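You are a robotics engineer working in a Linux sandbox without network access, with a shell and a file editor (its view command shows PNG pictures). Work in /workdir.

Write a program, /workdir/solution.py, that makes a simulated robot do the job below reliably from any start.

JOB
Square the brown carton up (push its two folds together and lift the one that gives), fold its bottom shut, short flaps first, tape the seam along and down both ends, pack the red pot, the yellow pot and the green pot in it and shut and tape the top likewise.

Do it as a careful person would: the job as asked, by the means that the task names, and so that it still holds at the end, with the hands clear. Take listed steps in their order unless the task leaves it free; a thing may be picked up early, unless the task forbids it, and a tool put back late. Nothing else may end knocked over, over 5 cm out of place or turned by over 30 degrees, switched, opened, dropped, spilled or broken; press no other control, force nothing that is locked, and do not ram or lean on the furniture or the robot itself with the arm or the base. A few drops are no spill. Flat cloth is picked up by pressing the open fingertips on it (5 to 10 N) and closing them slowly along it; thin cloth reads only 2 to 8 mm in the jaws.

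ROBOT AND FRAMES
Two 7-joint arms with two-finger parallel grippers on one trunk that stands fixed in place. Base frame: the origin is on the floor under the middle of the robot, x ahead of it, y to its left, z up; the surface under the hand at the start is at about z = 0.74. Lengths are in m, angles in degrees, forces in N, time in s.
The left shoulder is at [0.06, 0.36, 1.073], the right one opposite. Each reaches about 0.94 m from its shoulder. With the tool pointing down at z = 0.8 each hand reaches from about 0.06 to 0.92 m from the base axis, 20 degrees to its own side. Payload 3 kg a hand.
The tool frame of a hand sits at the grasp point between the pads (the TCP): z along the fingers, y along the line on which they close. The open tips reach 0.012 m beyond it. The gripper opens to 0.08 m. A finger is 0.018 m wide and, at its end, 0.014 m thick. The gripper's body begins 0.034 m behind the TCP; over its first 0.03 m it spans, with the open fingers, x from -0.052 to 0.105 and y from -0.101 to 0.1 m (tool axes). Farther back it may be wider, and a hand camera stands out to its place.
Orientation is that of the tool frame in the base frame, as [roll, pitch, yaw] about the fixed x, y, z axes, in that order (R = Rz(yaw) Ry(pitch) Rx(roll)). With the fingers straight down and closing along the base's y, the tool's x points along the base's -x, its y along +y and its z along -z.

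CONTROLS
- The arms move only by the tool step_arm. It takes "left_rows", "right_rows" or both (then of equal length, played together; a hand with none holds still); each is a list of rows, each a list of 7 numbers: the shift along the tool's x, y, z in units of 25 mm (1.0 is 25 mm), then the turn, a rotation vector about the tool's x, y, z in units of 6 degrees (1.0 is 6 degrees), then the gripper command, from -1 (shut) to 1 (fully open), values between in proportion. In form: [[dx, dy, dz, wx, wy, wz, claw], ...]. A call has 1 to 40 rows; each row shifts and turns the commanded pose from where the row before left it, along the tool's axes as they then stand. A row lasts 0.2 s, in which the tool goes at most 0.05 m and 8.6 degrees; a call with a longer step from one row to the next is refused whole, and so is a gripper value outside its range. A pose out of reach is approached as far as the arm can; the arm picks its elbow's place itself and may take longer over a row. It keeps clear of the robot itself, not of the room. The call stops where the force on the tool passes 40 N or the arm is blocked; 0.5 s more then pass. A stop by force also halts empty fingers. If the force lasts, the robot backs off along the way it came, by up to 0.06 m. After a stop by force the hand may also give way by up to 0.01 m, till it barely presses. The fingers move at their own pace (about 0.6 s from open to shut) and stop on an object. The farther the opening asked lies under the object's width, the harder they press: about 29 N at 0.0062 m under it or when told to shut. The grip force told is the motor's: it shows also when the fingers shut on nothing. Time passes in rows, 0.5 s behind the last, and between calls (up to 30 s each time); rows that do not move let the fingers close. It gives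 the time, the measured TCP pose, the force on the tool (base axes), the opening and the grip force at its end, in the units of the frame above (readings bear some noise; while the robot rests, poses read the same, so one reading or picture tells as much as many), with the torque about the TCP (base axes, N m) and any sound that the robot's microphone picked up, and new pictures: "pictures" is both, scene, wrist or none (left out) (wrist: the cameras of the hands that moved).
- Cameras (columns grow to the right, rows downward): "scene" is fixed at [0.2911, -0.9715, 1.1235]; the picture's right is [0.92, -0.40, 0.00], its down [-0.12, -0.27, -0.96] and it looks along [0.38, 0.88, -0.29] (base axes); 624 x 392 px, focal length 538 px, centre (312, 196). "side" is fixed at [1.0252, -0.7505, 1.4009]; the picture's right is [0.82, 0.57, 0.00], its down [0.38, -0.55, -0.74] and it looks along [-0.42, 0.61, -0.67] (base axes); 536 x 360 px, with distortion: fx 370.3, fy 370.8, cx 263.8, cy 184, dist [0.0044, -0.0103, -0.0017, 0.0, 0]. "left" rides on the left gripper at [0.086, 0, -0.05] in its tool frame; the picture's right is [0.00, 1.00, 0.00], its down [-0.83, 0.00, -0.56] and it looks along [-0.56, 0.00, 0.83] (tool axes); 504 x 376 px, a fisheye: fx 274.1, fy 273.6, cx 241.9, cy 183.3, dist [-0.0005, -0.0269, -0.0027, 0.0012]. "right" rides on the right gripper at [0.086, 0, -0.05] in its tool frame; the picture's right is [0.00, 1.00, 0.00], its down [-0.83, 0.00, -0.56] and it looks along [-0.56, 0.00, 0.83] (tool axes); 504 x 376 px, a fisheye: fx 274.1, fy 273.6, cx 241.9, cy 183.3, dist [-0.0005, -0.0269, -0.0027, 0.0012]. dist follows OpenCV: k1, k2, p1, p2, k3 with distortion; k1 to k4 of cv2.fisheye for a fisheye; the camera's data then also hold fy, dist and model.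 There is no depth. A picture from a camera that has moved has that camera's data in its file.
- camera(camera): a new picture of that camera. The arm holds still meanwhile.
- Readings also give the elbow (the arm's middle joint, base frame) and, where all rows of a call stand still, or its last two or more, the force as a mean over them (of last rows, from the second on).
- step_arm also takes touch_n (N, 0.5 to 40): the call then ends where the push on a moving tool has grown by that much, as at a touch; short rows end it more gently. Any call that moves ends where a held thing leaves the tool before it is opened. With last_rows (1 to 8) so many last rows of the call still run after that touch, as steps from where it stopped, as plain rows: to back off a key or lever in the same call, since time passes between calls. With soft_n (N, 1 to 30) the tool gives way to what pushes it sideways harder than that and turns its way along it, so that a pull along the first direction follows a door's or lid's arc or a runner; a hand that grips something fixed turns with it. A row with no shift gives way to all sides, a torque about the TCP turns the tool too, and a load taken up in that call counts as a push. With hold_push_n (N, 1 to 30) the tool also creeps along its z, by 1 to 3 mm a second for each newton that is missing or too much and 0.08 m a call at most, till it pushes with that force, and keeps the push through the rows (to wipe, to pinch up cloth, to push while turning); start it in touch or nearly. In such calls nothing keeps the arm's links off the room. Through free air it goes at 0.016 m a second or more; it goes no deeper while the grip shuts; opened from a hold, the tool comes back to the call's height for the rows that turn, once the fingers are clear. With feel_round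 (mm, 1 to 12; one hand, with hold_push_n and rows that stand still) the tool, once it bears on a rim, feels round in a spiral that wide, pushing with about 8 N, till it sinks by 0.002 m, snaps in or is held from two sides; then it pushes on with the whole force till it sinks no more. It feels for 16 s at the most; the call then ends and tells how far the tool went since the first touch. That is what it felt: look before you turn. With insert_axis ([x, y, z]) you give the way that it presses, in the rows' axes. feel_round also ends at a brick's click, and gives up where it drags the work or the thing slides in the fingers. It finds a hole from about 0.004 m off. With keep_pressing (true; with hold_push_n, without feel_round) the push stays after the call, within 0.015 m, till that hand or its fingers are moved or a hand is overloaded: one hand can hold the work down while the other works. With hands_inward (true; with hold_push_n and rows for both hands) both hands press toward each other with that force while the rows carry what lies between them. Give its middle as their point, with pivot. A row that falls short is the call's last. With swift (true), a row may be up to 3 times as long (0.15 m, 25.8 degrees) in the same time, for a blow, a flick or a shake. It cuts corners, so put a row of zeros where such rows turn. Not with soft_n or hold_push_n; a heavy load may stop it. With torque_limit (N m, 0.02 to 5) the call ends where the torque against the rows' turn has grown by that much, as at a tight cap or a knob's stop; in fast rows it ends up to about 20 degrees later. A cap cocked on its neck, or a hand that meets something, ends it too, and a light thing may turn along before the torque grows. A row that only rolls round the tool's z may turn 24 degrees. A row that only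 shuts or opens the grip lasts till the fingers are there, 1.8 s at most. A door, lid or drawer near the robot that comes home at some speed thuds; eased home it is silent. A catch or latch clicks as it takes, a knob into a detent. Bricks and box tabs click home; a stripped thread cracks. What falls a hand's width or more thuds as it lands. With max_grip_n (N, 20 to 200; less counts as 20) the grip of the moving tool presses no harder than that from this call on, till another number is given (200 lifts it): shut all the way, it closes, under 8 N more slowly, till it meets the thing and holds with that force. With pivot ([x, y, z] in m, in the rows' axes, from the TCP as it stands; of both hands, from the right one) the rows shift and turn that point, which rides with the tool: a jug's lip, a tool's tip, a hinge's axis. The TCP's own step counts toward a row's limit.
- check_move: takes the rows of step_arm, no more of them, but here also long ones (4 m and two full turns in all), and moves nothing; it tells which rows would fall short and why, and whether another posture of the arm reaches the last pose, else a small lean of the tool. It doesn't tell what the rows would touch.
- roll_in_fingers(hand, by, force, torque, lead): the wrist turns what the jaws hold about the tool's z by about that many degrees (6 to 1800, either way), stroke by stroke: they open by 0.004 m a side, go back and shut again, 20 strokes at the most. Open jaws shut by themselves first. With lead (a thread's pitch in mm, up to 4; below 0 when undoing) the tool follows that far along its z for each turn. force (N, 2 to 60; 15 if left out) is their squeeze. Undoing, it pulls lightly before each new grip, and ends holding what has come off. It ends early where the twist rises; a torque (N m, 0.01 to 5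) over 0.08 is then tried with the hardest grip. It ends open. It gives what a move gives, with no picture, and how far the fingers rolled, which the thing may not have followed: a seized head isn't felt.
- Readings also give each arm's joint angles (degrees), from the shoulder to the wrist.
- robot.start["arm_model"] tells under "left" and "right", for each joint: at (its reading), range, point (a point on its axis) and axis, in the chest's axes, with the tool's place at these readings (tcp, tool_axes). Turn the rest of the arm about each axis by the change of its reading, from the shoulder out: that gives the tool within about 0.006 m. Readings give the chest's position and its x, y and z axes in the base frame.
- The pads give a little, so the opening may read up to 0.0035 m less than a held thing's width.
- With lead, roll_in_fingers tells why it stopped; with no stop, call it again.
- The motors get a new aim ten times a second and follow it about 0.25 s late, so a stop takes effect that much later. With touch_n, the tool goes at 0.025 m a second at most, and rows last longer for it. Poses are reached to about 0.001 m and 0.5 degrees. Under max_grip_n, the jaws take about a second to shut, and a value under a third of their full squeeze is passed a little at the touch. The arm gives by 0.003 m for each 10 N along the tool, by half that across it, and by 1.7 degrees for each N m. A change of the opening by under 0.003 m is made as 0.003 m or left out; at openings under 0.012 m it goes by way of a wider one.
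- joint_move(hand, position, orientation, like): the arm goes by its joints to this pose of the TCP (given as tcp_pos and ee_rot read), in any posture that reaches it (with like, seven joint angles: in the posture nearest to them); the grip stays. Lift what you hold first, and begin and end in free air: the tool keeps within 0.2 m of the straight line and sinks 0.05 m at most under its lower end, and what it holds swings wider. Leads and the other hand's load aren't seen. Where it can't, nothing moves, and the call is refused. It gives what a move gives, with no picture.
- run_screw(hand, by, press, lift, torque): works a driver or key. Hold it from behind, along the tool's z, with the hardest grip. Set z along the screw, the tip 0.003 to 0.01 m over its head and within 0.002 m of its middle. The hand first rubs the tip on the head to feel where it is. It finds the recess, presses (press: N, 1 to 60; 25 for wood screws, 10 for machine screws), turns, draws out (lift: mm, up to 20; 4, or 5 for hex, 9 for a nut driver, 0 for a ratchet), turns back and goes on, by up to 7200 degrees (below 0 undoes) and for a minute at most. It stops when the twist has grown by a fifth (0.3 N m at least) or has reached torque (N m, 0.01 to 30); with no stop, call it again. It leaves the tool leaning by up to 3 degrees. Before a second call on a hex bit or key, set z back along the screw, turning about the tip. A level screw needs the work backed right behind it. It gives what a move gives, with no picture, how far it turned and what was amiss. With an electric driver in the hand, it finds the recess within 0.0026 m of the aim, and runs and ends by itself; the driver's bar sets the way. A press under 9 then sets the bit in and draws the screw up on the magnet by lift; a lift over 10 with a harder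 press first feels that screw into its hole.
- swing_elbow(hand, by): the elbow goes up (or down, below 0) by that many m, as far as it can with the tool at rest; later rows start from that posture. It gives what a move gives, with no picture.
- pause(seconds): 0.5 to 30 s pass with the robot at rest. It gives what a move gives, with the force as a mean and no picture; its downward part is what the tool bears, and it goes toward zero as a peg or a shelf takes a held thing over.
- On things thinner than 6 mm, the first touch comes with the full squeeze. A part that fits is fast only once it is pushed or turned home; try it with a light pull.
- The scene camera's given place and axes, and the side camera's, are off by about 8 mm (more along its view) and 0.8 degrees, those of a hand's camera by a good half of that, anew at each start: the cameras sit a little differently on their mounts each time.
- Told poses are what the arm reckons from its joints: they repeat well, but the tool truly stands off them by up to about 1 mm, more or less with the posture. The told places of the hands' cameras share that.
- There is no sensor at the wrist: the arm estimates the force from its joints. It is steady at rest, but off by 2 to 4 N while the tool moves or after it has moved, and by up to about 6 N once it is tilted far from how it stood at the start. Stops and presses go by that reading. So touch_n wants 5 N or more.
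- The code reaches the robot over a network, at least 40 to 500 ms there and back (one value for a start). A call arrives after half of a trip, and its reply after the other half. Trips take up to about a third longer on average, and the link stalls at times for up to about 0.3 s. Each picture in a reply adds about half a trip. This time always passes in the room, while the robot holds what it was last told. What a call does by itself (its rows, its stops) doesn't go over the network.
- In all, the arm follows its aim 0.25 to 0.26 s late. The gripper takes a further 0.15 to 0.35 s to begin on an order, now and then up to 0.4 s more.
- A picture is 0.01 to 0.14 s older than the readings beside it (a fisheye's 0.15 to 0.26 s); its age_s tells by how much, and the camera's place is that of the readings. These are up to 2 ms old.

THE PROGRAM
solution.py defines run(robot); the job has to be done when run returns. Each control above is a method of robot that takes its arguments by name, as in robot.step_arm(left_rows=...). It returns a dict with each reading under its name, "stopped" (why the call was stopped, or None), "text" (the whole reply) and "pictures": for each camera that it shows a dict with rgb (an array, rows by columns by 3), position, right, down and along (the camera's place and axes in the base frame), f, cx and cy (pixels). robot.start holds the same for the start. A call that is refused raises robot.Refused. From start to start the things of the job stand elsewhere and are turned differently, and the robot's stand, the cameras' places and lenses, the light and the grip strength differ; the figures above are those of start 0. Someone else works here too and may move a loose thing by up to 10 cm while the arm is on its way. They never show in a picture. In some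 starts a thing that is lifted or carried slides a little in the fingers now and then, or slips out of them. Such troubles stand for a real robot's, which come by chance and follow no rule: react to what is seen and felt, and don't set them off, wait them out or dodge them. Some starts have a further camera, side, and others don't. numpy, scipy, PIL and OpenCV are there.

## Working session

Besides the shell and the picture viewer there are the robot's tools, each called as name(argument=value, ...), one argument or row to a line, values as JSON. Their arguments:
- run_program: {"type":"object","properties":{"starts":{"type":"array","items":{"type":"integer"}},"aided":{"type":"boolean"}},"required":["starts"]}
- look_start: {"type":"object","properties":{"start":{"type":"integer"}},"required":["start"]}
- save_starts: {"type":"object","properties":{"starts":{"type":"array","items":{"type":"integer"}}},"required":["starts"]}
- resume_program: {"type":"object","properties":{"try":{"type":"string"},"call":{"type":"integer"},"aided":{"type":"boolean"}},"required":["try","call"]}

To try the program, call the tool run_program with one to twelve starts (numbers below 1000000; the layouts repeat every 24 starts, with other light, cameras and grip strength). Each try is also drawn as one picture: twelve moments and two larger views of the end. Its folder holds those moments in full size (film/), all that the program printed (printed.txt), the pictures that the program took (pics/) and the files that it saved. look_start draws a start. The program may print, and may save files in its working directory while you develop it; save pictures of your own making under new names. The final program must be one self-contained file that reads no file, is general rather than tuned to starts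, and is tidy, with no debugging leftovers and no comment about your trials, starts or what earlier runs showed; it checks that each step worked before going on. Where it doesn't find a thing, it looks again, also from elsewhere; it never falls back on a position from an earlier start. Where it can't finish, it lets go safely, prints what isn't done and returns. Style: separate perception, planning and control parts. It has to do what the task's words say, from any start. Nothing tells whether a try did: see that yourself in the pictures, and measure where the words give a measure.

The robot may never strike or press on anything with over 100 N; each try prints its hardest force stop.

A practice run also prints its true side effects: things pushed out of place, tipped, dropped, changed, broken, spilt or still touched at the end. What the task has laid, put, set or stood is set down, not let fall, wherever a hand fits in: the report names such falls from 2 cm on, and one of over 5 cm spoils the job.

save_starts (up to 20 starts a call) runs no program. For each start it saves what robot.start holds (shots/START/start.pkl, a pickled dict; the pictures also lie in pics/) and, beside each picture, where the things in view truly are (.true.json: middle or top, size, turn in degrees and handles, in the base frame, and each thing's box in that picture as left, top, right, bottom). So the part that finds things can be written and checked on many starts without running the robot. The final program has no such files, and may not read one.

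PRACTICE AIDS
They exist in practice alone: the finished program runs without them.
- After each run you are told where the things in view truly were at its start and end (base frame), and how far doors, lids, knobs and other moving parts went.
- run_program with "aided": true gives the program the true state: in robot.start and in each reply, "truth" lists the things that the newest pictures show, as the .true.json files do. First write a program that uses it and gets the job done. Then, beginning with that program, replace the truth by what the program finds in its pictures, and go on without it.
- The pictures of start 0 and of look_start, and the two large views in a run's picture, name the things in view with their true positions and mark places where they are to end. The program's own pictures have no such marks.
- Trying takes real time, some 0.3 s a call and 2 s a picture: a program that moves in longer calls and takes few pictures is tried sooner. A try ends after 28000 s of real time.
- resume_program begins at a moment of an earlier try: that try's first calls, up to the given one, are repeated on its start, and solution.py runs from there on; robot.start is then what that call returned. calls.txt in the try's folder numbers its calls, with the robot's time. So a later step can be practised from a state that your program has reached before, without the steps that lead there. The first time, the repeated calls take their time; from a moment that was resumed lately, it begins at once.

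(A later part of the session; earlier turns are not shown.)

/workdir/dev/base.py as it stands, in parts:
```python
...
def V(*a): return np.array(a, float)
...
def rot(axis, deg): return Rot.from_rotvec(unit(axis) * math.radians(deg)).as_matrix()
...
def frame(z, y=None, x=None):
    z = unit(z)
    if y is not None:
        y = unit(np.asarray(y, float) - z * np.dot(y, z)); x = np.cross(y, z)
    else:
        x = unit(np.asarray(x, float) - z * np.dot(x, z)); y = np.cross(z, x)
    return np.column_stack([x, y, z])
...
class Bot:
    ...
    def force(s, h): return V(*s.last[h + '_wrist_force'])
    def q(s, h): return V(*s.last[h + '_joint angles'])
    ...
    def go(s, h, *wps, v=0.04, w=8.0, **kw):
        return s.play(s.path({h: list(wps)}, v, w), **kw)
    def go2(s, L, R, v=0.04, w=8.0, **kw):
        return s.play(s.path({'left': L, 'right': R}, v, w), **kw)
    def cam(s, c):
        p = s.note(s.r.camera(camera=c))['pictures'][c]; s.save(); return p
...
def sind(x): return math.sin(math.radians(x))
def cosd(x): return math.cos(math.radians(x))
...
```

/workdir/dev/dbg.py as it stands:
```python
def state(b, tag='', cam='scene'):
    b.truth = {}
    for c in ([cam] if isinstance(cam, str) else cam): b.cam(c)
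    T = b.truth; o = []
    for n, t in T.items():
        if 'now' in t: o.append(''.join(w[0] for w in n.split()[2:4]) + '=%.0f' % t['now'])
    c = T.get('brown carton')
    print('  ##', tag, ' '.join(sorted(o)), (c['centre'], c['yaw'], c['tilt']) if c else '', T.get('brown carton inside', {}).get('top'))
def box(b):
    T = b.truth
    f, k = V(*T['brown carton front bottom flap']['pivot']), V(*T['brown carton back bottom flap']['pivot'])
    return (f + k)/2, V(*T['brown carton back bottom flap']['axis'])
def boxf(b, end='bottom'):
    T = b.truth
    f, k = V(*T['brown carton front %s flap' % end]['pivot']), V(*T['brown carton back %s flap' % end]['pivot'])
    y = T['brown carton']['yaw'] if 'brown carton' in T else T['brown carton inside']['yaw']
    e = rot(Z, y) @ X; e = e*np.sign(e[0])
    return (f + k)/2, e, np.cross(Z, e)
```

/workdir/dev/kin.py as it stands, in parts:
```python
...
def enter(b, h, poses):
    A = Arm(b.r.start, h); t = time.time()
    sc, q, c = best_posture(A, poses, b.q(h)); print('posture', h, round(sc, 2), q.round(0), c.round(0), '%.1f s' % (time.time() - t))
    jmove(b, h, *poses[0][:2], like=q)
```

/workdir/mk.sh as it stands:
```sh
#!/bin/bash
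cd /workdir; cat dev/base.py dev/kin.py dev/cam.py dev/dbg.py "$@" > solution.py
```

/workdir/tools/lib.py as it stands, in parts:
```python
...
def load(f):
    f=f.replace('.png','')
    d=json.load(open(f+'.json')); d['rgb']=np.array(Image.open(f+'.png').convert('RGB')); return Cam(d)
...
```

resume_program(
  try="035_start6",
  call=143,
  aided=true,
)

```text
start 6: the program ran to its end; ended at 299 s after 22 calls; force stops 0; side effects: none; picture: runs/037_start6/film.png
truly, at the start (base frame, m): brown carton middle [0.62, -0.145, 0.742], turned -90.0 degrees; red pot middle [0.74, 0.18, 0.76], turned 10.0 degrees; brown carton inside top [0.575, -0.145, 0.818], turned -90.0 degrees; yellow pot middle [0.798, 0.011, 0.76], turned -132.0 degrees; green pot middle [0.5, 0.101, 0.76], turned 128.0 degrees; brown carton back wall middle [0.62, -0.295, 0.751], turned to 178.0 degrees (shut 90.0, open 0.0); brown carton back top flap middle [0.709, -0.295, 0.751], turned to 0.0 degrees (shut 90.0, open 0.0); brown carton right wall middle [0.62, -0.33, 0.744], turned to 2.0 degrees (shut 90.0, open 0.0); brown carton back bottom flap middle [0.531, -0.295, 0.751], turned to 0.0 degrees (shut 90.0, open 0.0); brown carton right top flap middle [0.705, -0.33, 0.744], turned to -0.0 degrees (shut 90.0, open 0.0); brown carton right bottom flap middle [0.535, -0.33, 0.744], turned to -0.0 degrees (shut 90.0, open 0.0); brown carton left wall middle [0.62, -0.11, 0.748], turned to 2.0 degrees (shut 90.0, open 0.0); brown carton front top flap middle [0.709, -0.145, 0.742], turned to 0.0 degrees (shut 90.0, open 0.0); brown carton front bottom flap middle [0.531, -0.145, 0.742], turned to 0.0 degrees (shut 90.0, open 0.0); brown carton left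 top flap middle [0.705, -0.11, 0.748], turned to 0.0 degrees (shut 90.0, open 0.0); brown carton left bottom flap middle [0.535, -0.11, 0.748], turned to 0.0 degrees (shut 90.0, open 0.0)
truly, at the end (base frame, m): brown carton middle [0.621, -0.027, 0.866], turned 146.0 degrees; red pot middle [0.74, 0.18, 0.76], turned 10.0 degrees; brown carton inside top [0.578, -0.091, 0.911], turned 146.0 degrees; yellow pot middle [0.798, 0.011, 0.76], turned -132.0 degrees; green pot middle [0.5, 0.3, 0.76], turned 128.0 degrees; brown carton front bottom flap middle [0.599, -0.059, 0.917], turned to 90.7 degrees (shut 90.0, open 0.0); brown carton back bottom flap middle [0.558, -0.124, 0.917], turned to 90.5 degrees (shut 90.0, open 0.0); brown carton left bottom flap middle [0.64, -0.133, 0.91], turned to 95.2 degrees (shut 90.0, open 0.0); brown carton back wall middle [0.536, -0.156, 0.866], turned to 89.6 degrees (shut 90.0, open 0.0); brown carton left wall middle [0.671, -0.154, 0.866], turned to 90.4 degrees (shut 90.0, open 0.0); brown carton front top flap middle [0.621, -0.027, 0.778], turned to -0.4 degrees (shut 90.0, open 0.0); brown carton back top flap middle [0.537, -0.155, 0.778], turned to 0.8 degrees (shut 90.0, open 0.0); brown carton right wall middle [0.486, -0.029, 0.866], turned to 90.4 degrees (shut 90.0, open 0.0); brown carton left top flap middle [0.671, -0.154, 0.782], turned to 0.0 degrees (shut 90.0, open 0.0); brown carton right top flap middle [0.486, -0.029, 0.782], turned to -0.0 degrees (shut 90.0, open 0.0); red tape gun middle [0.639, -0.555, 0.769], turned 10.0 degrees
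truly, parts that move: brown carton back wall turns from 90 (shut) to 0 (open) degrees: 178 at the start, 89.6 to 178 on the way, 89.6 at the end; brown carton back top flap turns from 90 (shut) to 0 (open) degrees: 0 at the start, -2.3 to 1 on the way, 0.8 at the end; brown carton right wall turns from 90 (shut) to 0 (open) degrees: 2 at the start, 2 to 90.4 on the way, 90.4 at the end; brown carton back bottom flap turns from 90 (shut) to 0 (open) degrees: 0 at the start, 0 to 90.6 on the way, 90.5 at the end; brown carton right top flap turns from 90 (shut) to 0 (open) degrees: -0 at the start, -0 to -0 on the way, -0 at the end; brown carton right bottom flap turns from 90 (shut) to 0 (open) degrees: -0 at the start, -0 to 98.3 on the way, 96.6 at the end; brown carton left wall turns from 90 (shut) to 0 (open) degrees: 2 at the start, 2 to 90.4 on the way, 90.4 at the end; brown carton front top flap turns from 90 (shut) to 0 (open) degrees: 0 at the start, -0.4 to 1.7 on the way, -0.4 at the end
fb=91 ft=2 lb=96 lt=0 lw=90 rb=98 rt=-0 rw=90 ([0.661, -0.051, 0.866], 158.0, 90) [0.633, -0.123, 0.911]
posture left 0.91 [  17.   40.    2.   82.   52.   72. -117.] [  21.   55.    5.   79.   56.   60. -124.] 0.3 s
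jmove left [0.6873 0.0093 0.9669] [  14.7   39.9    4.7   82.    50.4   71.4 -116.7] None
posture right 0.63 [  16.    8.  -21.  138.   94.   66. -143.] [  9.  33.  -7. 127. 108.  66.  22.] 0.6 s
jmove right [ 0.5798 -0.255   0.9702] [  11.9    7.7  -16.9  138.1   93.4   65.9 -142.8] None
  ## squeezed F [ 5.  17.3 -0.5] [ -5.9 -15.9   0.7] bb=91 bt=0 bw=90 fb=91 ft=1 lb=96 lt=0 lw=90 rb=98 rt=-0 rw=90 ([0.662, -0.05, 0.866], 158.0, 89) [0.633, -0.12, 0.912]
  ## lifted F [ 6.4 17.1  0.1] [ -6.  -15.3   6.5] bb=91 bt=0 bw=90 fb=91 ft=1 lb=96 lt=0 lw=90 rb=98 rt=-0 rw=90 ([0.662, -0.051, 0.867], 158.0, 90) [0.632, -0.122, 0.911]
  ## 45 F [ 2.4 14.3  1.1] [  1.1 -14.    5.8] bb=91 bt=-2 bw=90 fb=91 ft=1 lb=96 lt=0 lw=90 rb=98 rt=-0 rw=90 ([0.631, -0.049, 0.87], 170.0, 92) [0.617, -0.125, 0.913]
  ## 90 F [ 4.7 12.7  3.3] [ -3.2 -11.4  -4. ] bb=91 bt=-1 bw=90 fb=91 ft=1 lb=96 lt=0 lw=90 rb=98 rt=-0 rw=90 ([0.641, -0.042, 0.903], 158.0, 105) [0.608, -0.121, 0.926]
  ## 135 F [ 6.7 11.5  1.7] [ -5.  -10.6  -1.9] bb=90 bt=-1 bw=90 fb=91 ft=1 lb=96 lt=0 lw=90 rb=97 rt=-0 rw=90 ([0.641, -0.039, 0.903], 149.0, 98) [0.601, -0.111, 0.936]
  ## 180 F [ 6.7 10.6  0.4] [-6.  -8.5  5.9] bb=90 bt=1 bw=90 fb=91 ft=1 lb=96 lt=0 lw=90 rb=97 rt=-0 rw=90 ([0.623, -0.027, 0.868], 146.0, 91) [0.579, -0.091, 0.912]
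  ## down F [ 6.4 12.9  4.1] [ -7.4 -10.3   1.6] bb=90 bt=1 bw=90 fb=91 ft=-0 lb=95 lt=0 lw=90 rb=97 rt=-0 rw=90 ([0.623, -0.027, 0.866], 146.0, 90) [0.58, -0.09, 0.911]
  ## free F [-0.7  0.   0.2] [0.9 2.1 0.6] bb=90 bt=1 bw=90 fb=91 ft=-0 lb=95 lt=0 lw=90 rb=97 rt=-0 rw=90 ([0.621, -0.027, 0.866], 146.0, 90) [0.578, -0.091, 0.911]
brown carton front bottom flap [0.599, -0.059, 0.917] [0.621, -0.027, 0.917] 90.7
brown carton back bottom flap [0.558, -0.124, 0.917] [0.536, -0.156, 0.917] 90.5
brown carton left bottom flap [0.64, -0.133, 0.91] [0.671, -0.154, 0.913] 95.2
brown carton right bottom flap [0.517, -0.05, 0.909] [0.486, -0.029, 0.913] 96.6
brown carton front top flap [0.621, -0.027, 0.778] [0.621, -0.027, 0.816] -0.4
brown carton back top flap [0.537, -0.155, 0.778] [0.536, -0.156, 0.816] 0.8
brown carton left top flap [0.671, -0.154, 0.782] [0.671, -0.154, 0.82] 0.0
brown carton right top flap [0.486, -0.029, 0.782] [0.486, -0.029, 0.82] -0.0
```

```bash
cd /workdir
cat > dev/e22.py <<'E'
def run(robot):
    b = Bot(robot); b.quiet = True
    def rep(tag, c='scene'):
        b.truth = {}; b.cam(c); t = b.truth['brown carton']; i = b.truth.get('brown carton inside', {})
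        print(tag, b.force('left'), b.force('right'), t['centre'], t['yaw'], t['tilt'], i.get('top'))
    state(b, 'start', ['scene', 'side'])
    M, E_, L_ = boxf(b)
    def hand(s, z, sq, t, g):
        R = frame(-s*L_*cosd(t) - Z*sind(t), x=Z)
        tip = V(M[0], M[1], z) + s*(0.078 - sq)*L_ - 0.009*R[:,0]*(t > 0)*np.sign(t)
        return (tip - 0.012*R[:,2], R, g)
    z0 = 0.86
    enter(b, 'left', [hand(1, z0 + 0.12, -0.05, 10, 0), hand(1, z0, 0, 0, 0), hand(1, z0, 0, 40, 0)])
    enter(b, 'right', [hand(-1, z0 + 0.12, -0.05, 10, 0.08), hand(-1, z0, 0, 0, 0.08), hand(-1, z0, 0, 20, 0.08)])
    for tl, tr in [(0, 0), (4, 4), (10, 10), (40, 0), (20, 20)]:
        def both(dz, sq, **kw): b.go2([hand(1, z0 + dz, sq, tl, 0)], [hand(-1, z0 + dz, sq, tr, 0.08)], **kw)
        both(0, -0.01, v=0.03); both(0, 0.008, v=0.005, hold=1)
        both(0.02, 0.008, v=0.008, hold=1); rep((tl, tr))
        both(0, 0.008, v=0.008); both(0, -0.01, v=0.008)
E
./mk.sh dev/e22.py
```

```text
(no output)
```

resume_program(
  try="037_start6",
  call=143,
  aided=true,
)

```text
start 6: the program ran to its end; ended at 312 s after 34 calls; force stops 0; side effects: none; picture: runs/038_start6/film.png
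truly, at the start (base frame, m): brown carton middle [0.62, -0.145, 0.742], turned -90.0 degrees; red pot middle [0.74, 0.18, 0.76], turned 10.0 degrees; brown carton inside top [0.575, -0.145, 0.818], turned -90.0 degrees; yellow pot middle [0.798, 0.011, 0.76], turned -132.0 degrees; green pot middle [0.5, 0.101, 0.76], turned 128.0 degrees; brown carton back wall middle [0.62, -0.295, 0.751], turned to 178.0 degrees (shut 90.0, open 0.0); brown carton back top flap middle [0.709, -0.295, 0.751], turned to 0.0 degrees (shut 90.0, open 0.0); brown carton right wall middle [0.62, -0.33, 0.744], turned to 2.0 degrees (shut 90.0, open 0.0); brown carton back bottom flap middle [0.531, -0.295, 0.751], turned to 0.0 degrees (shut 90.0, open 0.0); brown carton right top flap middle [0.705, -0.33, 0.744], turned to -0.0 degrees (shut 90.0, open 0.0); brown carton right bottom flap middle [0.535, -0.33, 0.744], turned to -0.0 degrees (shut 90.0, open 0.0); brown carton left wall middle [0.62, -0.11, 0.748], turned to 2.0 degrees (shut 90.0, open 0.0); brown carton front top flap middle [0.709, -0.145, 0.742], turned to 0.0 degrees (shut 90.0, open 0.0); brown carton front bottom flap middle [0.531, -0.145, 0.742], turned to 0.0 degrees (shut 90.0, open 0.0); brown carton left top flap middle [0.705, -0.11, 0.748], turned to 0.0 degrees (shut 90.0, open 0.0); brown carton left bottom flap middle [0.535, -0.11, 0.748], turned to 0.0 degrees (shut 90.0, open 0.0)
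truly, at the end (base frame, m): brown carton middle [0.66, -0.051, 0.866], turned 158.0 degrees; red pot middle [0.74, 0.18, 0.76], turned 10.0 degrees; brown carton inside top [0.631, -0.122, 0.911], turned 158.0 degrees; yellow pot middle [0.798, 0.011, 0.76], turned -132.0 degrees; green pot middle [0.5, 0.3, 0.76], turned 128.0 degrees; brown carton back wall middle [0.604, -0.194, 0.866], turned to 89.6 degrees (shut 90.0, open 0.0); brown carton back top flap middle [0.604, -0.194, 0.778], turned to 0.1 degrees (shut 90.0, open 0.0); brown carton front top flap middle [0.66, -0.051, 0.778], turned to 0.9 degrees (shut 90.0, open 0.0); brown carton front bottom flap middle [0.646, -0.086, 0.917], turned to 90.7 degrees (shut 90.0, open 0.0); brown carton back bottom flap middle [0.618, -0.158, 0.917], turned to 90.5 degrees (shut 90.0, open 0.0); brown carton left bottom flap middle [0.7, -0.15, 0.91], turned to 94.9 degrees (shut 90.0, open 0.0); brown carton right bottom flap middle [0.564, -0.094, 0.909], turned to 96.3 degrees (shut 90.0, open 0.0); brown carton left wall middle [0.736, -0.165, 0.866], turned to 90.4 degrees (shut 90.0, open 0.0); brown carton right wall middle [0.528, -0.08, 0.866], turned to 90.4 degrees (shut 90.0, open 0.0); brown carton left top flap middle [0.736, -0.165, 0.782], turned to 0.0 degrees (shut 90.0, open 0.0); brown carton right top flap middle [0.528, -0.08, 0.782], turned to -0.0 degrees (shut 90.0, open 0.0)
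truly, parts that move: brown carton back wall turns from 90 (shut) to 0 (open) degrees: 178 at the start, 89.5 to 178 on the way, 89.6 at the end; brown carton back top flap turns from 90 (shut) to 0 (open) degrees: 0 at the start, -0.3 to 0.8 on the way, 0.1 at the end; brown carton right wall turns from 90 (shut) to 0 (open) degrees: 2 at the start, 2 to 90.5 on the way, 90.4 at the end; brown carton back bottom flap turns from 90 (shut) to 0 (open) degrees: 0 at the start, 0 to 90.6 on the way, 90.5 at the end; brown carton right top flap turns from 90 (shut) to 0 (open) degrees: -0 at the start, -0 to -0 on the way, -0 at the end; brown carton right bottom flap turns from 90 (shut) to 0 (open) degrees: -0 at the start, -0 to 98.3 on the way, 96.3 at the end; brown carton left wall turns from 90 (shut) to 0 (open) degrees: 2 at the start, 2 to 90.5 on the way, 90.4 at the end; brown carton front top flap turns from 90 (shut) to 0 (open) degrees: 0 at the start, 0 to 1.7 on the way, 0.9 at the end
  ## start bb=91 bt=0 bw=90 fb=91 ft=2 lb=96 lt=0 lw=90 rb=98 rt=-0 rw=90 ([0.661, -0.051, 0.866], 158.0, 90) [0.633, -0.123, 0.911]
posture left 0.62 [ 20.  49. -11.  77.  83.  96.  52.] [ 37.  51. -20.  80.  72.  73.  54.] 0.2 s
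jmove left [0.6864 0.0079 0.9728] [ 19.9  49.1 -10.4  77.2  82.9  95.8  52.7] None
posture right 0.76 [ 35.  15. -44. 138. 102.  83.  33.] [ 40.  33. -39. 131. 113.  79.  29.] 0.2 s
jmove right [ 0.5807 -0.2539  0.9733] [ 34.2  14.3 -42.8 138.3 101.8  82.1  33. ] None
(0, 0) [ 5.8 13.3 -0.6] [ -7.1 -11.2  -0.8] [0.663, -0.051, 0.886] 158.0 90 [0.634, -0.122, 0.93]
(4, 4) [ 5.5 13.4 -0.6] [ -5.3 -10.5  -1.5] [0.662, -0.051, 0.886] 158.0 90 [0.633, -0.122, 0.93]
(10, 10) [ 4.8 12.8  0.3] [ -4.6 -11.9  -1.1] [0.663, -0.05, 0.886] 158.0 90 [0.634, -0.121, 0.931]
(40, 0) [ 4.2 13.7 -0.6] [ -3.8 -11.7  -0.9] [0.663, -0.051, 0.883] 158.0 89 [0.634, -0.121, 0.929]
(20, 20) [ 4.6 10.9  0.4] [ -4.1 -12.2   0.9] [0.661, -0.05, 0.866] 158.0 90 [0.632, -0.121, 0.911]
```

```bash
cd /workdir
cat > dev/e23.py <<'E'
def flip(b, M, E_, L_, rep):
    RL = frame(-L_*cosd(8) - Z*sind(8), x=Z)
    def left(z, sq):
        return (V(M[0], M[1], z) + (0.078 - sq + 0.009*sind(8))*L_ - 0.012*RL[:,2] - 0.006*Z, RL, 0.0)
    def right(z, sq, th):
        x = rot(L_, th) @ -Z; t = 8*cosd(th)
        R = frame(L_*cosd(t) + x*sind(t), x=x)
        return (V(M[0], M[1], z) - (0.078 - sq + 0.009*abs(sind(t)))*L_ - 0.012*R[:,2] + 0.006*x*cosd(th), R, 0.08)
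    z0, z1, z2 = 0.855, 0.915, 0.8035; sq = 0.008
    Lw = [left(z0 + 0.12, -0.05), left(z0, -0.02), left(z0, sq), left(z1, sq)] + [left(z1, sq)]*12 + [left(z2, sq)]
    Rw = [right(z0 + 0.12, -0.05, 0), right(z0, -0.02, 0), right(z0, sq, 0), right(z1, sq, 0)] + [right(z1, sq, th) for th in range(15, 181, 15)] + [right(z2, sq, 180)]
    enter(b, 'left', Lw); enter(b, 'right', Rw)
    b.go2(Lw[1:2], Rw[1:2], v=0.03, hold=1)
    b.go2(Lw[2:3], Rw[2:3], v=0.005, hold=1); rep('squeezed')
    b.go2(Lw[3:4], Rw[3:4], v=0.015, hold=1); rep('lifted')
    for i in range(4, 16, 3):
        b.go2(Lw[i:i+3], Rw[i:i+3], v=0.015, w=6, hold=1); rep(15*(i - 1))
    b.go2(Lw[16:], Rw[16:], v=0.01, hold=1); rep('down')
    b.go2([left(z2, -0.02), left(z2 + 0.16, -0.05)], [right(z2, -0.02, 180), right(z2 + 0.16, -0.05, 180)], v=0.015); rep('free', ['scene', 'side'])

def run(robot):
    b = Bot(robot); b.quiet = True
    def rep(tag, c='scene'): state(b, '%s F %s %s' % (tag, b.force('left'), b.force('right')), c)
    rep('start', ['scene', 'side'])
    flip(b, *boxf(b), rep)
    for n, t in b.truth.items():
        if 'flap' in n: print(n, t['centre'], t['pivot'], t['now'])
E
./mk.sh dev/e23.py
```

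```text
(no output)
```

resume_program(
  try="038_start6",
  call=143,
  aided=true,
)

```text
start 6: the program ran to its end; ended at 302 s after 22 calls; force stops 0; side effects: none; picture: runs/039_start6/film.png
truly, at the start (base frame, m): brown carton middle [0.62, -0.145, 0.742], turned -90.0 degrees; red pot middle [0.74, 0.18, 0.76], turned 10.0 degrees; brown carton inside top [0.575, -0.145, 0.818], turned -90.0 degrees; yellow pot middle [0.798, 0.011, 0.76], turned -132.0 degrees; green pot middle [0.5, 0.101, 0.76], turned 128.0 degrees; brown carton back wall middle [0.62, -0.295, 0.751], turned to 178.0 degrees (shut 90.0, open 0.0); brown carton back top flap middle [0.709, -0.295, 0.751], turned to 0.0 degrees (shut 90.0, open 0.0); brown carton right wall middle [0.62, -0.33, 0.744], turned to 2.0 degrees (shut 90.0, open 0.0); brown carton back bottom flap middle [0.531, -0.295, 0.751], turned to 0.0 degrees (shut 90.0, open 0.0); brown carton right top flap middle [0.705, -0.33, 0.744], turned to -0.0 degrees (shut 90.0, open 0.0); brown carton right bottom flap middle [0.535, -0.33, 0.744], turned to -0.0 degrees (shut 90.0, open 0.0); brown carton left wall middle [0.62, -0.11, 0.748], turned to 2.0 degrees (shut 90.0, open 0.0); brown carton front top flap middle [0.709, -0.145, 0.742], turned to 0.0 degrees (shut 90.0, open 0.0); brown carton front bottom flap middle [0.531, -0.145, 0.742], turned to 0.0 degrees (shut 90.0, open 0.0); brown carton left top flap middle [0.705, -0.11, 0.748], turned to 0.0 degrees (shut 90.0, open 0.0); brown carton left bottom flap middle [0.535, -0.11, 0.748], turned to 0.0 degrees (shut 90.0, open 0.0)
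truly, at the end (base frame, m): brown carton middle [0.664, -0.053, 0.792], turned -22.0 degrees; red pot middle [0.74, 0.18, 0.76], turned 10.0 degrees; yellow pot middle [0.798, 0.011, 0.76], turned -132.0 degrees; green pot middle [0.5, 0.3, 0.76], turned 128.0 degrees; brown carton back top flap middle [0.605, -0.195, 0.881], turned to -0.1 degrees (shut 90.0, open 0.0); brown carton front top flap middle [0.664, -0.054, 0.881], turned to 1.3 degrees (shut 90.0, open 0.0); brown carton back wall middle [0.605, -0.195, 0.792], turned to 89.5 degrees (shut 90.0, open 0.0); brown carton left top flap middle [0.531, -0.082, 0.877], turned to -0.0 degrees (shut 90.0, open 0.0); brown carton right top flap middle [0.738, -0.166, 0.877], turned to -0.0 degrees (shut 90.0, open 0.0); brown carton back bottom flap middle [0.619, -0.159, 0.742], turned to 90.5 degrees (shut 90.0, open 0.0); brown carton front bottom flap middle [0.65, -0.088, 0.742], turned to 90.7 degrees (shut 90.0, open 0.0); brown carton left wall middle [0.531, -0.082, 0.792], turned to 90.5 degrees (shut 90.0, open 0.0); brown carton right wall middle [0.738, -0.166, 0.792], turned to 90.5 degrees (shut 90.0, open 0.0); brown carton left bottom flap middle [0.566, -0.096, 0.749], turned to 94.7 degrees (shut 90.0, open 0.0); brown carton right bottom flap middle [0.703, -0.151, 0.75], turned to 96.2 degrees (shut 90.0, open 0.0); red tape gun middle [0.639, -0.555, 0.769], turned 10.0 degrees
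truly, parts that move: brown carton back wall turns from 90 (shut) to 0 (open) degrees: 178 at the start, 89.5 to 178 on the way, 89.5 at the end; brown carton back top flap turns from 90 (shut) to 0 (open) degrees: 0 at the start, -0.1 to 0.3 on the way, -0.1 at the end; brown carton right wall turns from 90 (shut) to 0 (open) degrees: 2 at the start, 2 to 90.5 on the way, 90.5 at the end; brown carton back bottom flap turns from 90 (shut) to 0 (open) degrees: 0 at the start, 0 to 90.6 on the way, 90.5 at the end; brown carton right top flap turns from 90 (shut) to 0 (open) degrees: -0 at the start, -0 to -0 on the way, -0 at the end; brown carton right bottom flap turns from 90 (shut) to 0 (open) degrees: -0 at the start, -0 to 98.3 on the way, 96.2 at the end; brown carton left wall turns from 90 (shut) to 0 (open) degrees: 2 at the start, 2 to 90.5 on the way, 90.5 at the end; brown carton front top flap turns from 90 (shut) to 0 (open) degrees: 0 at the start, 0 to 1.7 on the way, 1.3 at the end
  ## start F [-1.6  0.1 -0.1] [0.  0.5 0.4] bb=91 bt=0 bw=90 fb=91 ft=2 lb=96 lt=0 lw=90 rb=98 rt=-0 rw=90 ([0.661, -0.051, 0.866], 158.0, 90) [0.633, -0.123, 0.911]
posture left 0.64 [ 20.  50. -10.  77.  84.  97.  52.] [22. 70. -7. 66. 88. 91. 44.] 0.3 s
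jmove left [0.6863 0.0074 0.9711] [ 19.7  49.9 -10.4  77.   84.6  97.   51.9] None
posture right 0.63 [   2.   12.  -10.  138.   99.   78. -150.] [ -3.  40.   2. 124. 107.  76.  15.] 0.5 s
jmove right [ 0.5808 -0.2536  0.9708] [   2.6   12.1  -10.8  137.9   99.1   78.  -149.4] None
  ## squeezed F [ 5.4 15.1  1.9] [ -7.8 -13.1   3.9] bb=91 bt=-0 bw=90 fb=91 ft=1 lb=96 lt=0 lw=90 rb=98 rt=-0 rw=90 ([0.663, -0.051, 0.866], 158.0, 90) [0.634, -0.122, 0.911]
  ## lifted F [ 4.9 13.9  0. ] [ -5.7 -12.1  -0.5] bb=91 bt=-0 bw=90 fb=91 ft=1 lb=96 lt=0 lw=90 rb=98 rt=-0 rw=90 ([0.663, -0.051, 0.926], 158.0, 90) [0.634, -0.122, 0.97]
  ## 45 F [ 6.  14.7 -1.8] [ -6.2 -12.3   0.6] bb=91 bt=-0 bw=90 fb=91 ft=1 lb=96 lt=0 lw=90 rb=98 rt=-0 rw=90 ([0.669, -0.053, 0.923], 159.0, 90) [0.672, -0.135, 0.956]
  ## 90 F [ 6.3 15.6 -2.3] [ -6.2 -12.7   1.5] bb=91 bt=-0 bw=90 fb=91 ft=1 lb=96 lt=-0 lw=90 rb=97 rt=-0 rw=90 ([0.673, -0.054, 0.918], -161.0, 91) [0.691, -0.141, 0.918]
  ## 135 F [ 4.  15.7 -2.3] [ -3.7 -13.5   1.4] bb=90 bt=-0 bw=90 fb=91 ft=1 lb=95 lt=-0 lw=90 rb=97 rt=-0 rw=90 ([0.672, -0.053, 0.913], -24.0, 95) None
  ## 180 F [ 4.4 15.6  0. ] [ -3.8 -14.2   1.2] bb=90 bt=-0 bw=90 fb=91 ft=1 lb=95 lt=-0 lw=90 rb=97 rt=-0 rw=90 ([0.667, -0.051, 0.909], -23.0, 97) None
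  ## down F [ 3.9 15.2  1. ] [ -3.4 -13.2  10.7] bb=90 bt=-0 bw=90 fb=91 ft=1 lb=95 lt=-0 lw=90 rb=96 rt=-0 rw=90 ([0.667, -0.051, 0.798], -22.0, 92) None
  ## free F [-1.4  0.6  0.1] [ 1.4  0.9 -0.2] bb=90 bt=-0 bw=90 fb=91 ft=1 lb=95 lt=-0 lw=90 rb=96 rt=-0 rw=90 ([0.664, -0.053, 0.792], -22.0, 90) None
brown carton back top flap [0.605, -0.195, 0.881] [0.605, -0.195, 0.843] -0.1
brown carton front top flap [0.664, -0.054, 0.881] [0.664, -0.053, 0.843] 1.3
brown carton left top flap [0.531, -0.082, 0.877] [0.531, -0.082, 0.839] -0.0
brown carton right top flap [0.738, -0.166, 0.877] [0.738, -0.166, 0.839] -0.0
brown carton back bottom flap [0.619, -0.159, 0.742] [0.605, -0.195, 0.742] 90.5
brown carton front bottom flap [0.65, -0.088, 0.742] [0.664, -0.053, 0.742] 90.7
brown carton left bottom flap [0.566, -0.096, 0.749] [0.531, -0.082, 0.746] 94.7
brown carton right bottom flap [0.703, -0.151, 0.75] [0.738, -0.166, 0.746] 96.2
```

```bash
cd /workdir
cat > dev/e24.py <<'E'
def run(robot):
    b = Bot(robot); b.quiet = True
    def rep(tag, c='scene'): state(b, '%s F %s %s' % (tag, b.force('left'), b.force('right')), c)
    rep('start', ['scene', 'side'])
    M, E_, L_ = boxf(b, 'top')
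    def push(s, ph, r=0.055, off=0.0, lean=10):
        R = frame(-Z*cosd(lean) - s*L_*sind(lean), x=s*L_)
        n = -s*L_*cosd(ph) + Z*sind(ph)
        c = M + s*0.0765*L_ + r*(s*L_*sind(ph) + Z*cosd(ph)) + (0.0015 + off)*n
        return (c - 0.009*R[:,0]*np.clip(np.dot(R[:,0], -n)*8, -1, 1) - 0.012*R[:,2], R, 0.05)
    def both(W, **kw): b.go2([push(1, *w) for w in W], [push(-1, *w) for w in W], **kw)
    for h, s in (('left', 1), ('right', -1)):
        enter(b, h, [push(s, 40, 0.2), push(s, 0, 0.11, 0.015), push(s, 0), push(s, 100)])
    both([(0, 0.11, 0.015), (0, 0.055, 0.015)], v=0.02, hold=1); rep('in')
    for W in [[(0,), (15,), (30,)], [(45,), (60,)], [(75,), (90,)]]:
        both(W, v=0.008, hold=1); rep(W[-1])
    both([(75,), (60,), (45,), (30,)], v=0.02, hold=1); rep('released')
    for W in [[(45,), (60,), (75,), (90,), (100,)], [(110,)]]:
        both(W, v=0.008, hold=1); rep(W[-1])
    both([(90,), (75,), (60,), (45,), (30,), (30, 0.2)], v=0.02, hold=1); rep('released', ['scene', 'side'])
    import pprint; pprint.pprint(b.truth['green pot']); print(b.q('left'), b.q('right'))
E
./mk.sh dev/e24.py
```

```text
(no output)
```

resume_program(
  try="039_start6",
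  call=165,
  aided=true,
)

```text
start 6: the program ran to its end; ended at 333 s after 21 calls; force stops 0; side effects: none; picture: runs/040_start6/film.png
truly, at the start (base frame, m): brown carton middle [0.62, -0.145, 0.742], turned -90.0 degrees; red pot middle [0.74, 0.18, 0.76], turned 10.0 degrees; brown carton inside top [0.575, -0.145, 0.818], turned -90.0 degrees; yellow pot middle [0.798, 0.011, 0.76], turned -132.0 degrees; green pot middle [0.5, 0.101, 0.76], turned 128.0 degrees; brown carton back wall middle [0.62, -0.295, 0.751], turned to 178.0 degrees (shut 90.0, open 0.0); brown carton back top flap middle [0.709, -0.295, 0.751], turned to 0.0 degrees (shut 90.0, open 0.0); brown carton right wall middle [0.62, -0.33, 0.744], turned to 2.0 degrees (shut 90.0, open 0.0); brown carton back bottom flap middle [0.531, -0.295, 0.751], turned to 0.0 degrees (shut 90.0, open 0.0); brown carton right top flap middle [0.705, -0.33, 0.744], turned to -0.0 degrees (shut 90.0, open 0.0); brown carton right bottom flap middle [0.535, -0.33, 0.744], turned to -0.0 degrees (shut 90.0, open 0.0); brown carton left wall middle [0.62, -0.11, 0.748], turned to 2.0 degrees (shut 90.0, open 0.0); brown carton front top flap middle [0.709, -0.145, 0.742], turned to 0.0 degrees (shut 90.0, open 0.0); brown carton front bottom flap middle [0.531, -0.145, 0.742], turned to 0.0 degrees (shut 90.0, open 0.0); brown carton left top flap middle [0.705, -0.11, 0.748], turned to 0.0 degrees (shut 90.0, open 0.0); brown carton left bottom flap middle [0.535, -0.11, 0.748], turned to 0.0 degrees (shut 90.0, open 0.0)
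truly, at the end (base frame, m): brown carton middle [0.663, -0.054, 0.792], turned -22.0 degrees; yellow pot middle [0.798, 0.011, 0.76], turned -132.0 degrees; green pot middle [0.5, 0.3, 0.76], turned 128.0 degrees; brown carton back top flap middle [0.593, -0.226, 0.864], turned to -57.3 degrees (shut 90.0, open 0.0); brown carton front top flap middle [0.674, -0.024, 0.864], turned to -56.6 degrees (shut 90.0, open 0.0); brown carton left top flap middle [0.53, -0.084, 0.877], turned to -0.0 degrees (shut 90.0, open 0.0); brown carton right top flap middle [0.738, -0.166, 0.877], turned to -0.0 degrees (shut 90.0, open 0.0); brown carton back wall middle [0.605, -0.196, 0.792], turned to 89.5 degrees (shut 90.0, open 0.0); brown carton left wall middle [0.53, -0.084, 0.792], turned to 90.5 degrees (shut 90.0, open 0.0); brown carton right wall middle [0.738, -0.166, 0.792], turned to 90.5 degrees (shut 90.0, open 0.0); brown carton back bottom flap middle [0.619, -0.16, 0.742], turned to 90.4 degrees (shut 90.0, open 0.0); brown carton front bottom flap middle [0.649, -0.089, 0.742], turned to 90.6 degrees (shut 90.0, open 0.0); brown carton left bottom flap middle [0.565, -0.098, 0.748], turned to 93.8 degrees (shut 90.0, open 0.0); brown carton right bottom flap middle [0.702, -0.152, 0.749], turned to 95.0 degrees (shut 90.0, open 0.0); red tape gun middle [0.639, -0.555, 0.769], turned 10.0 degrees; leaflet middle [0.994, -0.23, 0.873], turned -90.0 degrees
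truly, parts that move: brown carton back wall turns from 90 (shut) to 0 (open) degrees: 178 at the start, 89.5 to 178 on the way, 89.5 at the end; brown carton back top flap turns from 90 (shut) to 0 (open) degrees: 0 at the start, -108.9 to 0.3 on the way, -57.3 at the end; brown carton right wall turns from 90 (shut) to 0 (open) degrees: 2 at the start, 2 to 90.5 on the way, 90.5 at the end; brown carton back bottom flap turns from 90 (shut) to 0 (open) degrees: 0 at the start, 0 to 90.6 on the way, 90.4 at the end; brown carton right top flap turns from 90 (shut) to 0 (open) degrees: -0 at the start, -0 to -0 on the way, -0 at the end; brown carton right bottom flap turns from 90 (shut) to 0 (open) degrees: -0 at the start, -0 to 98.3 on the way, 95 at the end; brown carton left wall turns from 90 (shut) to 0 (open) degrees: 2 at the start, 2 to 90.5 on the way, 90.5 at the end; brown carton front top flap turns from 90 (shut) to 0 (open) degrees: 0 at the start, -107.5 to 1.7 on the way, -56.6 at the end
  ## start F [-2.   0.1  0.7] [1.5 0.9 0.2] bb=90 bt=-0 bw=90 fb=91 ft=1 lb=95 lt=-0 lw=90 rb=96 rt=-0 rw=90 ([0.664, -0.053, 0.792], -22.0, 90) None
posture left 0.63 [ 30.  33. -10.  80.  17.  68. -97.] [ 33.  46.  -6.  84.  19.  50. -95.] 0.2 s
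jmove left [0.7081 0.0589 1.0107] [ 28.8  33.2  -8.2  80.4  15.5  67.5 -96.2] None
posture right 0.71 [ -7.  -5.  10. 135.  14.  46. -73.] [ -5.  19.  16. 134.   9.  23. -66.] 0.2 s
jmove right [ 0.5605 -0.307   1.0106] [  0.8  -5.1   3.  135.3  13.1  46.2 -73.3] None
  ## in F [-1.2  0.3  1. ] [ 1.2 -0.4  1.4] bb=90 bt=-0 bw=90 fb=91 ft=1 lb=95 lt=-0 lw=90 rb=96 rt=-0 rw=90 ([0.664, -0.053, 0.792], -22.0, 90) None
  ## (30,) F [-4.3 -5.5  3.9] [3.1 6.5 3.9] bb=90 bt=-26 bw=90 fb=91 ft=-26 lb=95 lt=-0 lw=90 rb=96 rt=-0 rw=90 ([0.664, -0.054, 0.792], -22.0, 90) None
  ## (60,) F [-2.7 -2.8  5.7] [2.9 4.8 5.1] bb=90 bt=-57 bw=90 fb=91 ft=-56 lb=94 lt=-0 lw=90 rb=96 rt=-0 rw=90 ([0.664, -0.054, 0.792], -22.0, 90) None
  ## (90,) F [-2.4  1.   6.3] [1.3 0.5 6.9] bb=90 bt=-88 bw=90 fb=91 ft=-87 lb=94 lt=-0 lw=90 rb=96 rt=-0 rw=90 ([0.664, -0.054, 0.792], -22.0, 90) None
  ## released F [-0.3  0.8 -0.4] [ 1.2 -0.2  1.4] bb=90 bt=-45 bw=90 fb=91 ft=-44 lb=94 lt=-0 lw=90 rb=96 rt=-0 rw=90 ([0.663, -0.053, 0.792], -22.0, 90) None
  ## (100,) F [-1.5 -2.1  5.2] [1.4 3.2 7.1] bb=90 bt=-99 bw=90 fb=91 ft=-98 lb=94 lt=-0 lw=90 rb=95 rt=-0 rw=90 ([0.663, -0.053, 0.792], -22.0, 90) None
  ## (110,) F [-2.5 -1.3  6.7] [1.8 1.3 6.9] bb=90 bt=-109 bw=90 fb=91 ft=-108 lb=94 lt=-0 lw=90 rb=95 rt=-0 rw=90 ([0.663, -0.053, 0.792], -22.0, 90) None
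  ## released F [-1.2 -1.1  1.2] [0.7 1.2 1.1] bb=90 bt=-57 bw=90 fb=91 ft=-57 lb=94 lt=-0 lw=90 rb=95 rt=-0 rw=90 ([0.663, -0.054, 0.792], -22.0, 90) None
{'centre': [0.5, 0.3, 0.76],
 'foot_top_z': [0.74, 0.78],
 'name': 'green pot',
 'size': [0.055, 0.055, 0.04],
 'tilt': 0,
 'yaw': 128.0}
[  4.5  35.2  27.6  78.8  -6.   68.4 -82.1] [  0.   -4.5   6.6 131.6  12.5  48.8 -69.3]
```

```bash
cd /workdir
cat tools/summ.py; ls shots/0 shots/0/pics; python3 - <<'E'
import json,glob
for s in range(24):
    T={}
    for f in glob.glob(f'/workdir/shots/{s}/pics/*.true.json'):
        d=json.load(open(f)); 
        for t in (d if isinstance(d,list) else d.get('things',d)): T[t['name']]=t
    f=lambda n:(' '.join('%5.2f'%x for x in T[n]['centre'][:2]) if n in T else '     -     ')
    print('%2d'%s,'C',f('brown carton'),'%4d'%T['brown carton']['yaw'],'| pots',f('red pot'),'|',f('yellow pot'),'|',f('green pot'),'| gun',f('red tape gun'),'%3d'%T['red tape gun']['yaw'] if 'red tape gun' in T else '','| leaf',f('leaflet'),T.get('leaflet',{}).get('yaw'),T.get('leaflet',{}).get('size'), [n for n in T if not any(k in n for k in('carton','pot','gun','leaflet'))], len(glob.glob(f'/workdir/shots/{s}/pics/*.true.json')))
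E
```

```text
import json,glob,pickle,numpy as np
for s in range(24):
    th={}
    for f in glob.glob(f'shots/{s}/pics/*.true.json'):
        for t in json.load(open(f))['things']: th[t['name']]=t
    st=pickle.load(open(f'shots/{s}/start.pkl','rb'))
    print('==',s, list(st['pictures']), 'L',st['left_tcp_pos'],st['left_ee_rot'],'R',st['right_tcp_pos'],st['right_ee_rot'], 'chest',st['chest position'], st['chest axes'][0])
    for n,t in th.items():
        if 'flap' in n or 'wall' in n: continue
        print('   ',n,t.get('centre',t.get('top')),t['size'],t['yaw'],t.get('foot_top_z'),t.get('handles',''))
shots/0:
pics
start.pkl

shots/0/pics:
000_left.json
000_left.png
000_left.true.json
000_right.json
000_right.png
000_right.true.json
000_scene.json
000_scene.png
000_scene.true.json
000_side.json
000_side.png
000_side.true.json
 0 C  0.65 -0.25  -72 | pots  0.56 -0.07 |  0.59  0.06 |  0.67 -0.06 | gun  0.68 -0.59  22 | leaf      -      None None [] 4
 1 C  0.74 -0.13  -88 | pots  0.79  0.04 |  0.67  0.04 |  0.79  0.16 | gun  0.79 -0.49 -10 | leaf      -      None None [] 4
 2 C  0.70 -0.12 -111 | pots  0.61  0.15 |  0.74  0.08 |  0.85  0.16 | gun      -       | leaf      -      None None [] 4
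 3 C  0.59 -0.16 -111 | pots  0.57  0.05 |  0.62  0.17 |  0.47  0.22 | gun      -       | leaf      -      None None [] 4
 4 C  0.70 -0.24  -86 | pots  0.66 -0.05 |  0.65  0.15 |  0.75  0.14 | gun      -       | leaf      -      None None [] 4
 5 C  0.69 -0.19  -78 | pots  0.63 -0.02 |  0.67  0.15 |  0.79  0.04 | gun  0.78 -0.60  -6 | leaf      -      None None [] 4
 6 C  0.62 -0.14  -90 | pots  0.74  0.18 |  0.80  0.01 |  0.50  0.10 | gun      -       | leaf      -      None None [] 4
 7 C  0.72 -0.14  -90 | pots  0.74  0.14 |  0.77  0.01 |  0.64  0.14 | gun  0.74 -0.56  10 | leaf      -      None None [] 4
 8 C  0.72 -0.04  -90 | pots  0.83  0.26 |  0.71  0.28 |  0.84  0.13 | gun  0.74 -0.46  10 | leaf      -      None None [] 4
 9 C  0.68 -0.17 -109 | pots  0.84  0.05 |  0.66  0.18 |  0.82 -0.04 | gun  0.69 -0.61  10 | leaf      -      None None [] 4
10 C  0.67 -0.20 -112 | pots  0.72  0.01 |  0.68  0.20 |  0.81  0.09 | gun  0.70 -0.57   3 | leaf  0.95 -0.25 -76.0 [0.42, 0.193, 0.265] [] 4
11 C  0.59 -0.12  -93 | pots  0.50  0.08 |  0.60  0.14 |  0.73  0.06 | gun      -       | leaf      -      None None [] 4
12 C  0.73 -0.13  -71 | pots  0.69  0.22 |  0.77  0.14 |  0.72  0.06 | gun  0.79 -0.49  13 | leaf      -      None None [] 4Traceback (most recent call last):
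  File "<stdin>", line 8, in <module>
KeyError: 'brown carton'
```

```bash
cd /workdir; cat > dev/e25.py <<'E'
def run(robot):
    b = Bot(robot); b.quiet = True
    def rep(tag, c='scene'):
        state(b, '%s F %s %s' % (tag, b.force('left'), b.force('right')), c)
        print('     ', [(n, t['centre'], t['tilt']) for n, t in b.truth.items() if 'pot' in n])
    rep('start', ['scene', 'side'])
    M, E_, L_ = boxf(b, 'top'); M0 = V(M[0], M[1], 0)
    b.go('right', (V(0.5, -0.45, 1.1), None))
    for P, s, lp, ph, zf in [(V(0.798, 0.011, 0.775), -1, 0.03, 28, 0.7445), (V(0.74, 0.18, 0.775), 1, 0.029, 28, 0.7445), (V(0.5, 0.3, 0.775), -1, 0.003, 20, 0.785)]:
        R = frame(-Z*cosd(ph) + s*L_*sind(ph), x=s*L_)
        T = M0 + s*lp*L_ + (zf + 0.035)*Z
        Rp = R if s > 0 or P[1] > 0.1 else rot(Z, 50) @ R
        W = [(P + 0.2*Z, Rp), (P, Rp), (P + 0.17*Z, Rp), (V(*T[:2], 0.96), R), (T, R)]
        enter(b, 'left', W)
        b.go('left', (P + 0.04*Z, Rp, 0.08), W[1], v=0.03, hold=1); b.go('left', (None, None, 0), hold=4); rep('picked %s' % b.last['left_opening'])
        b.go('left', *W[2:4], v=0.03, hold=1); b.cam('left')
        b.go('left', (T + 0.02*Z, R), v=0.015, hold=1); rep('above')
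        b.go('left', (T, R), v=0.005, hold=1); rep('down', ['scene', 'left'])
        b.go('left', (None, None, 0.07), hold=3); b.go('left', (V(*T[:2], 0.96), R), v=0.02, hold=1); rep('out', ['scene', 'side', 'left'])
E
./mk.sh dev/e25.py
```

```text
(no output)
```

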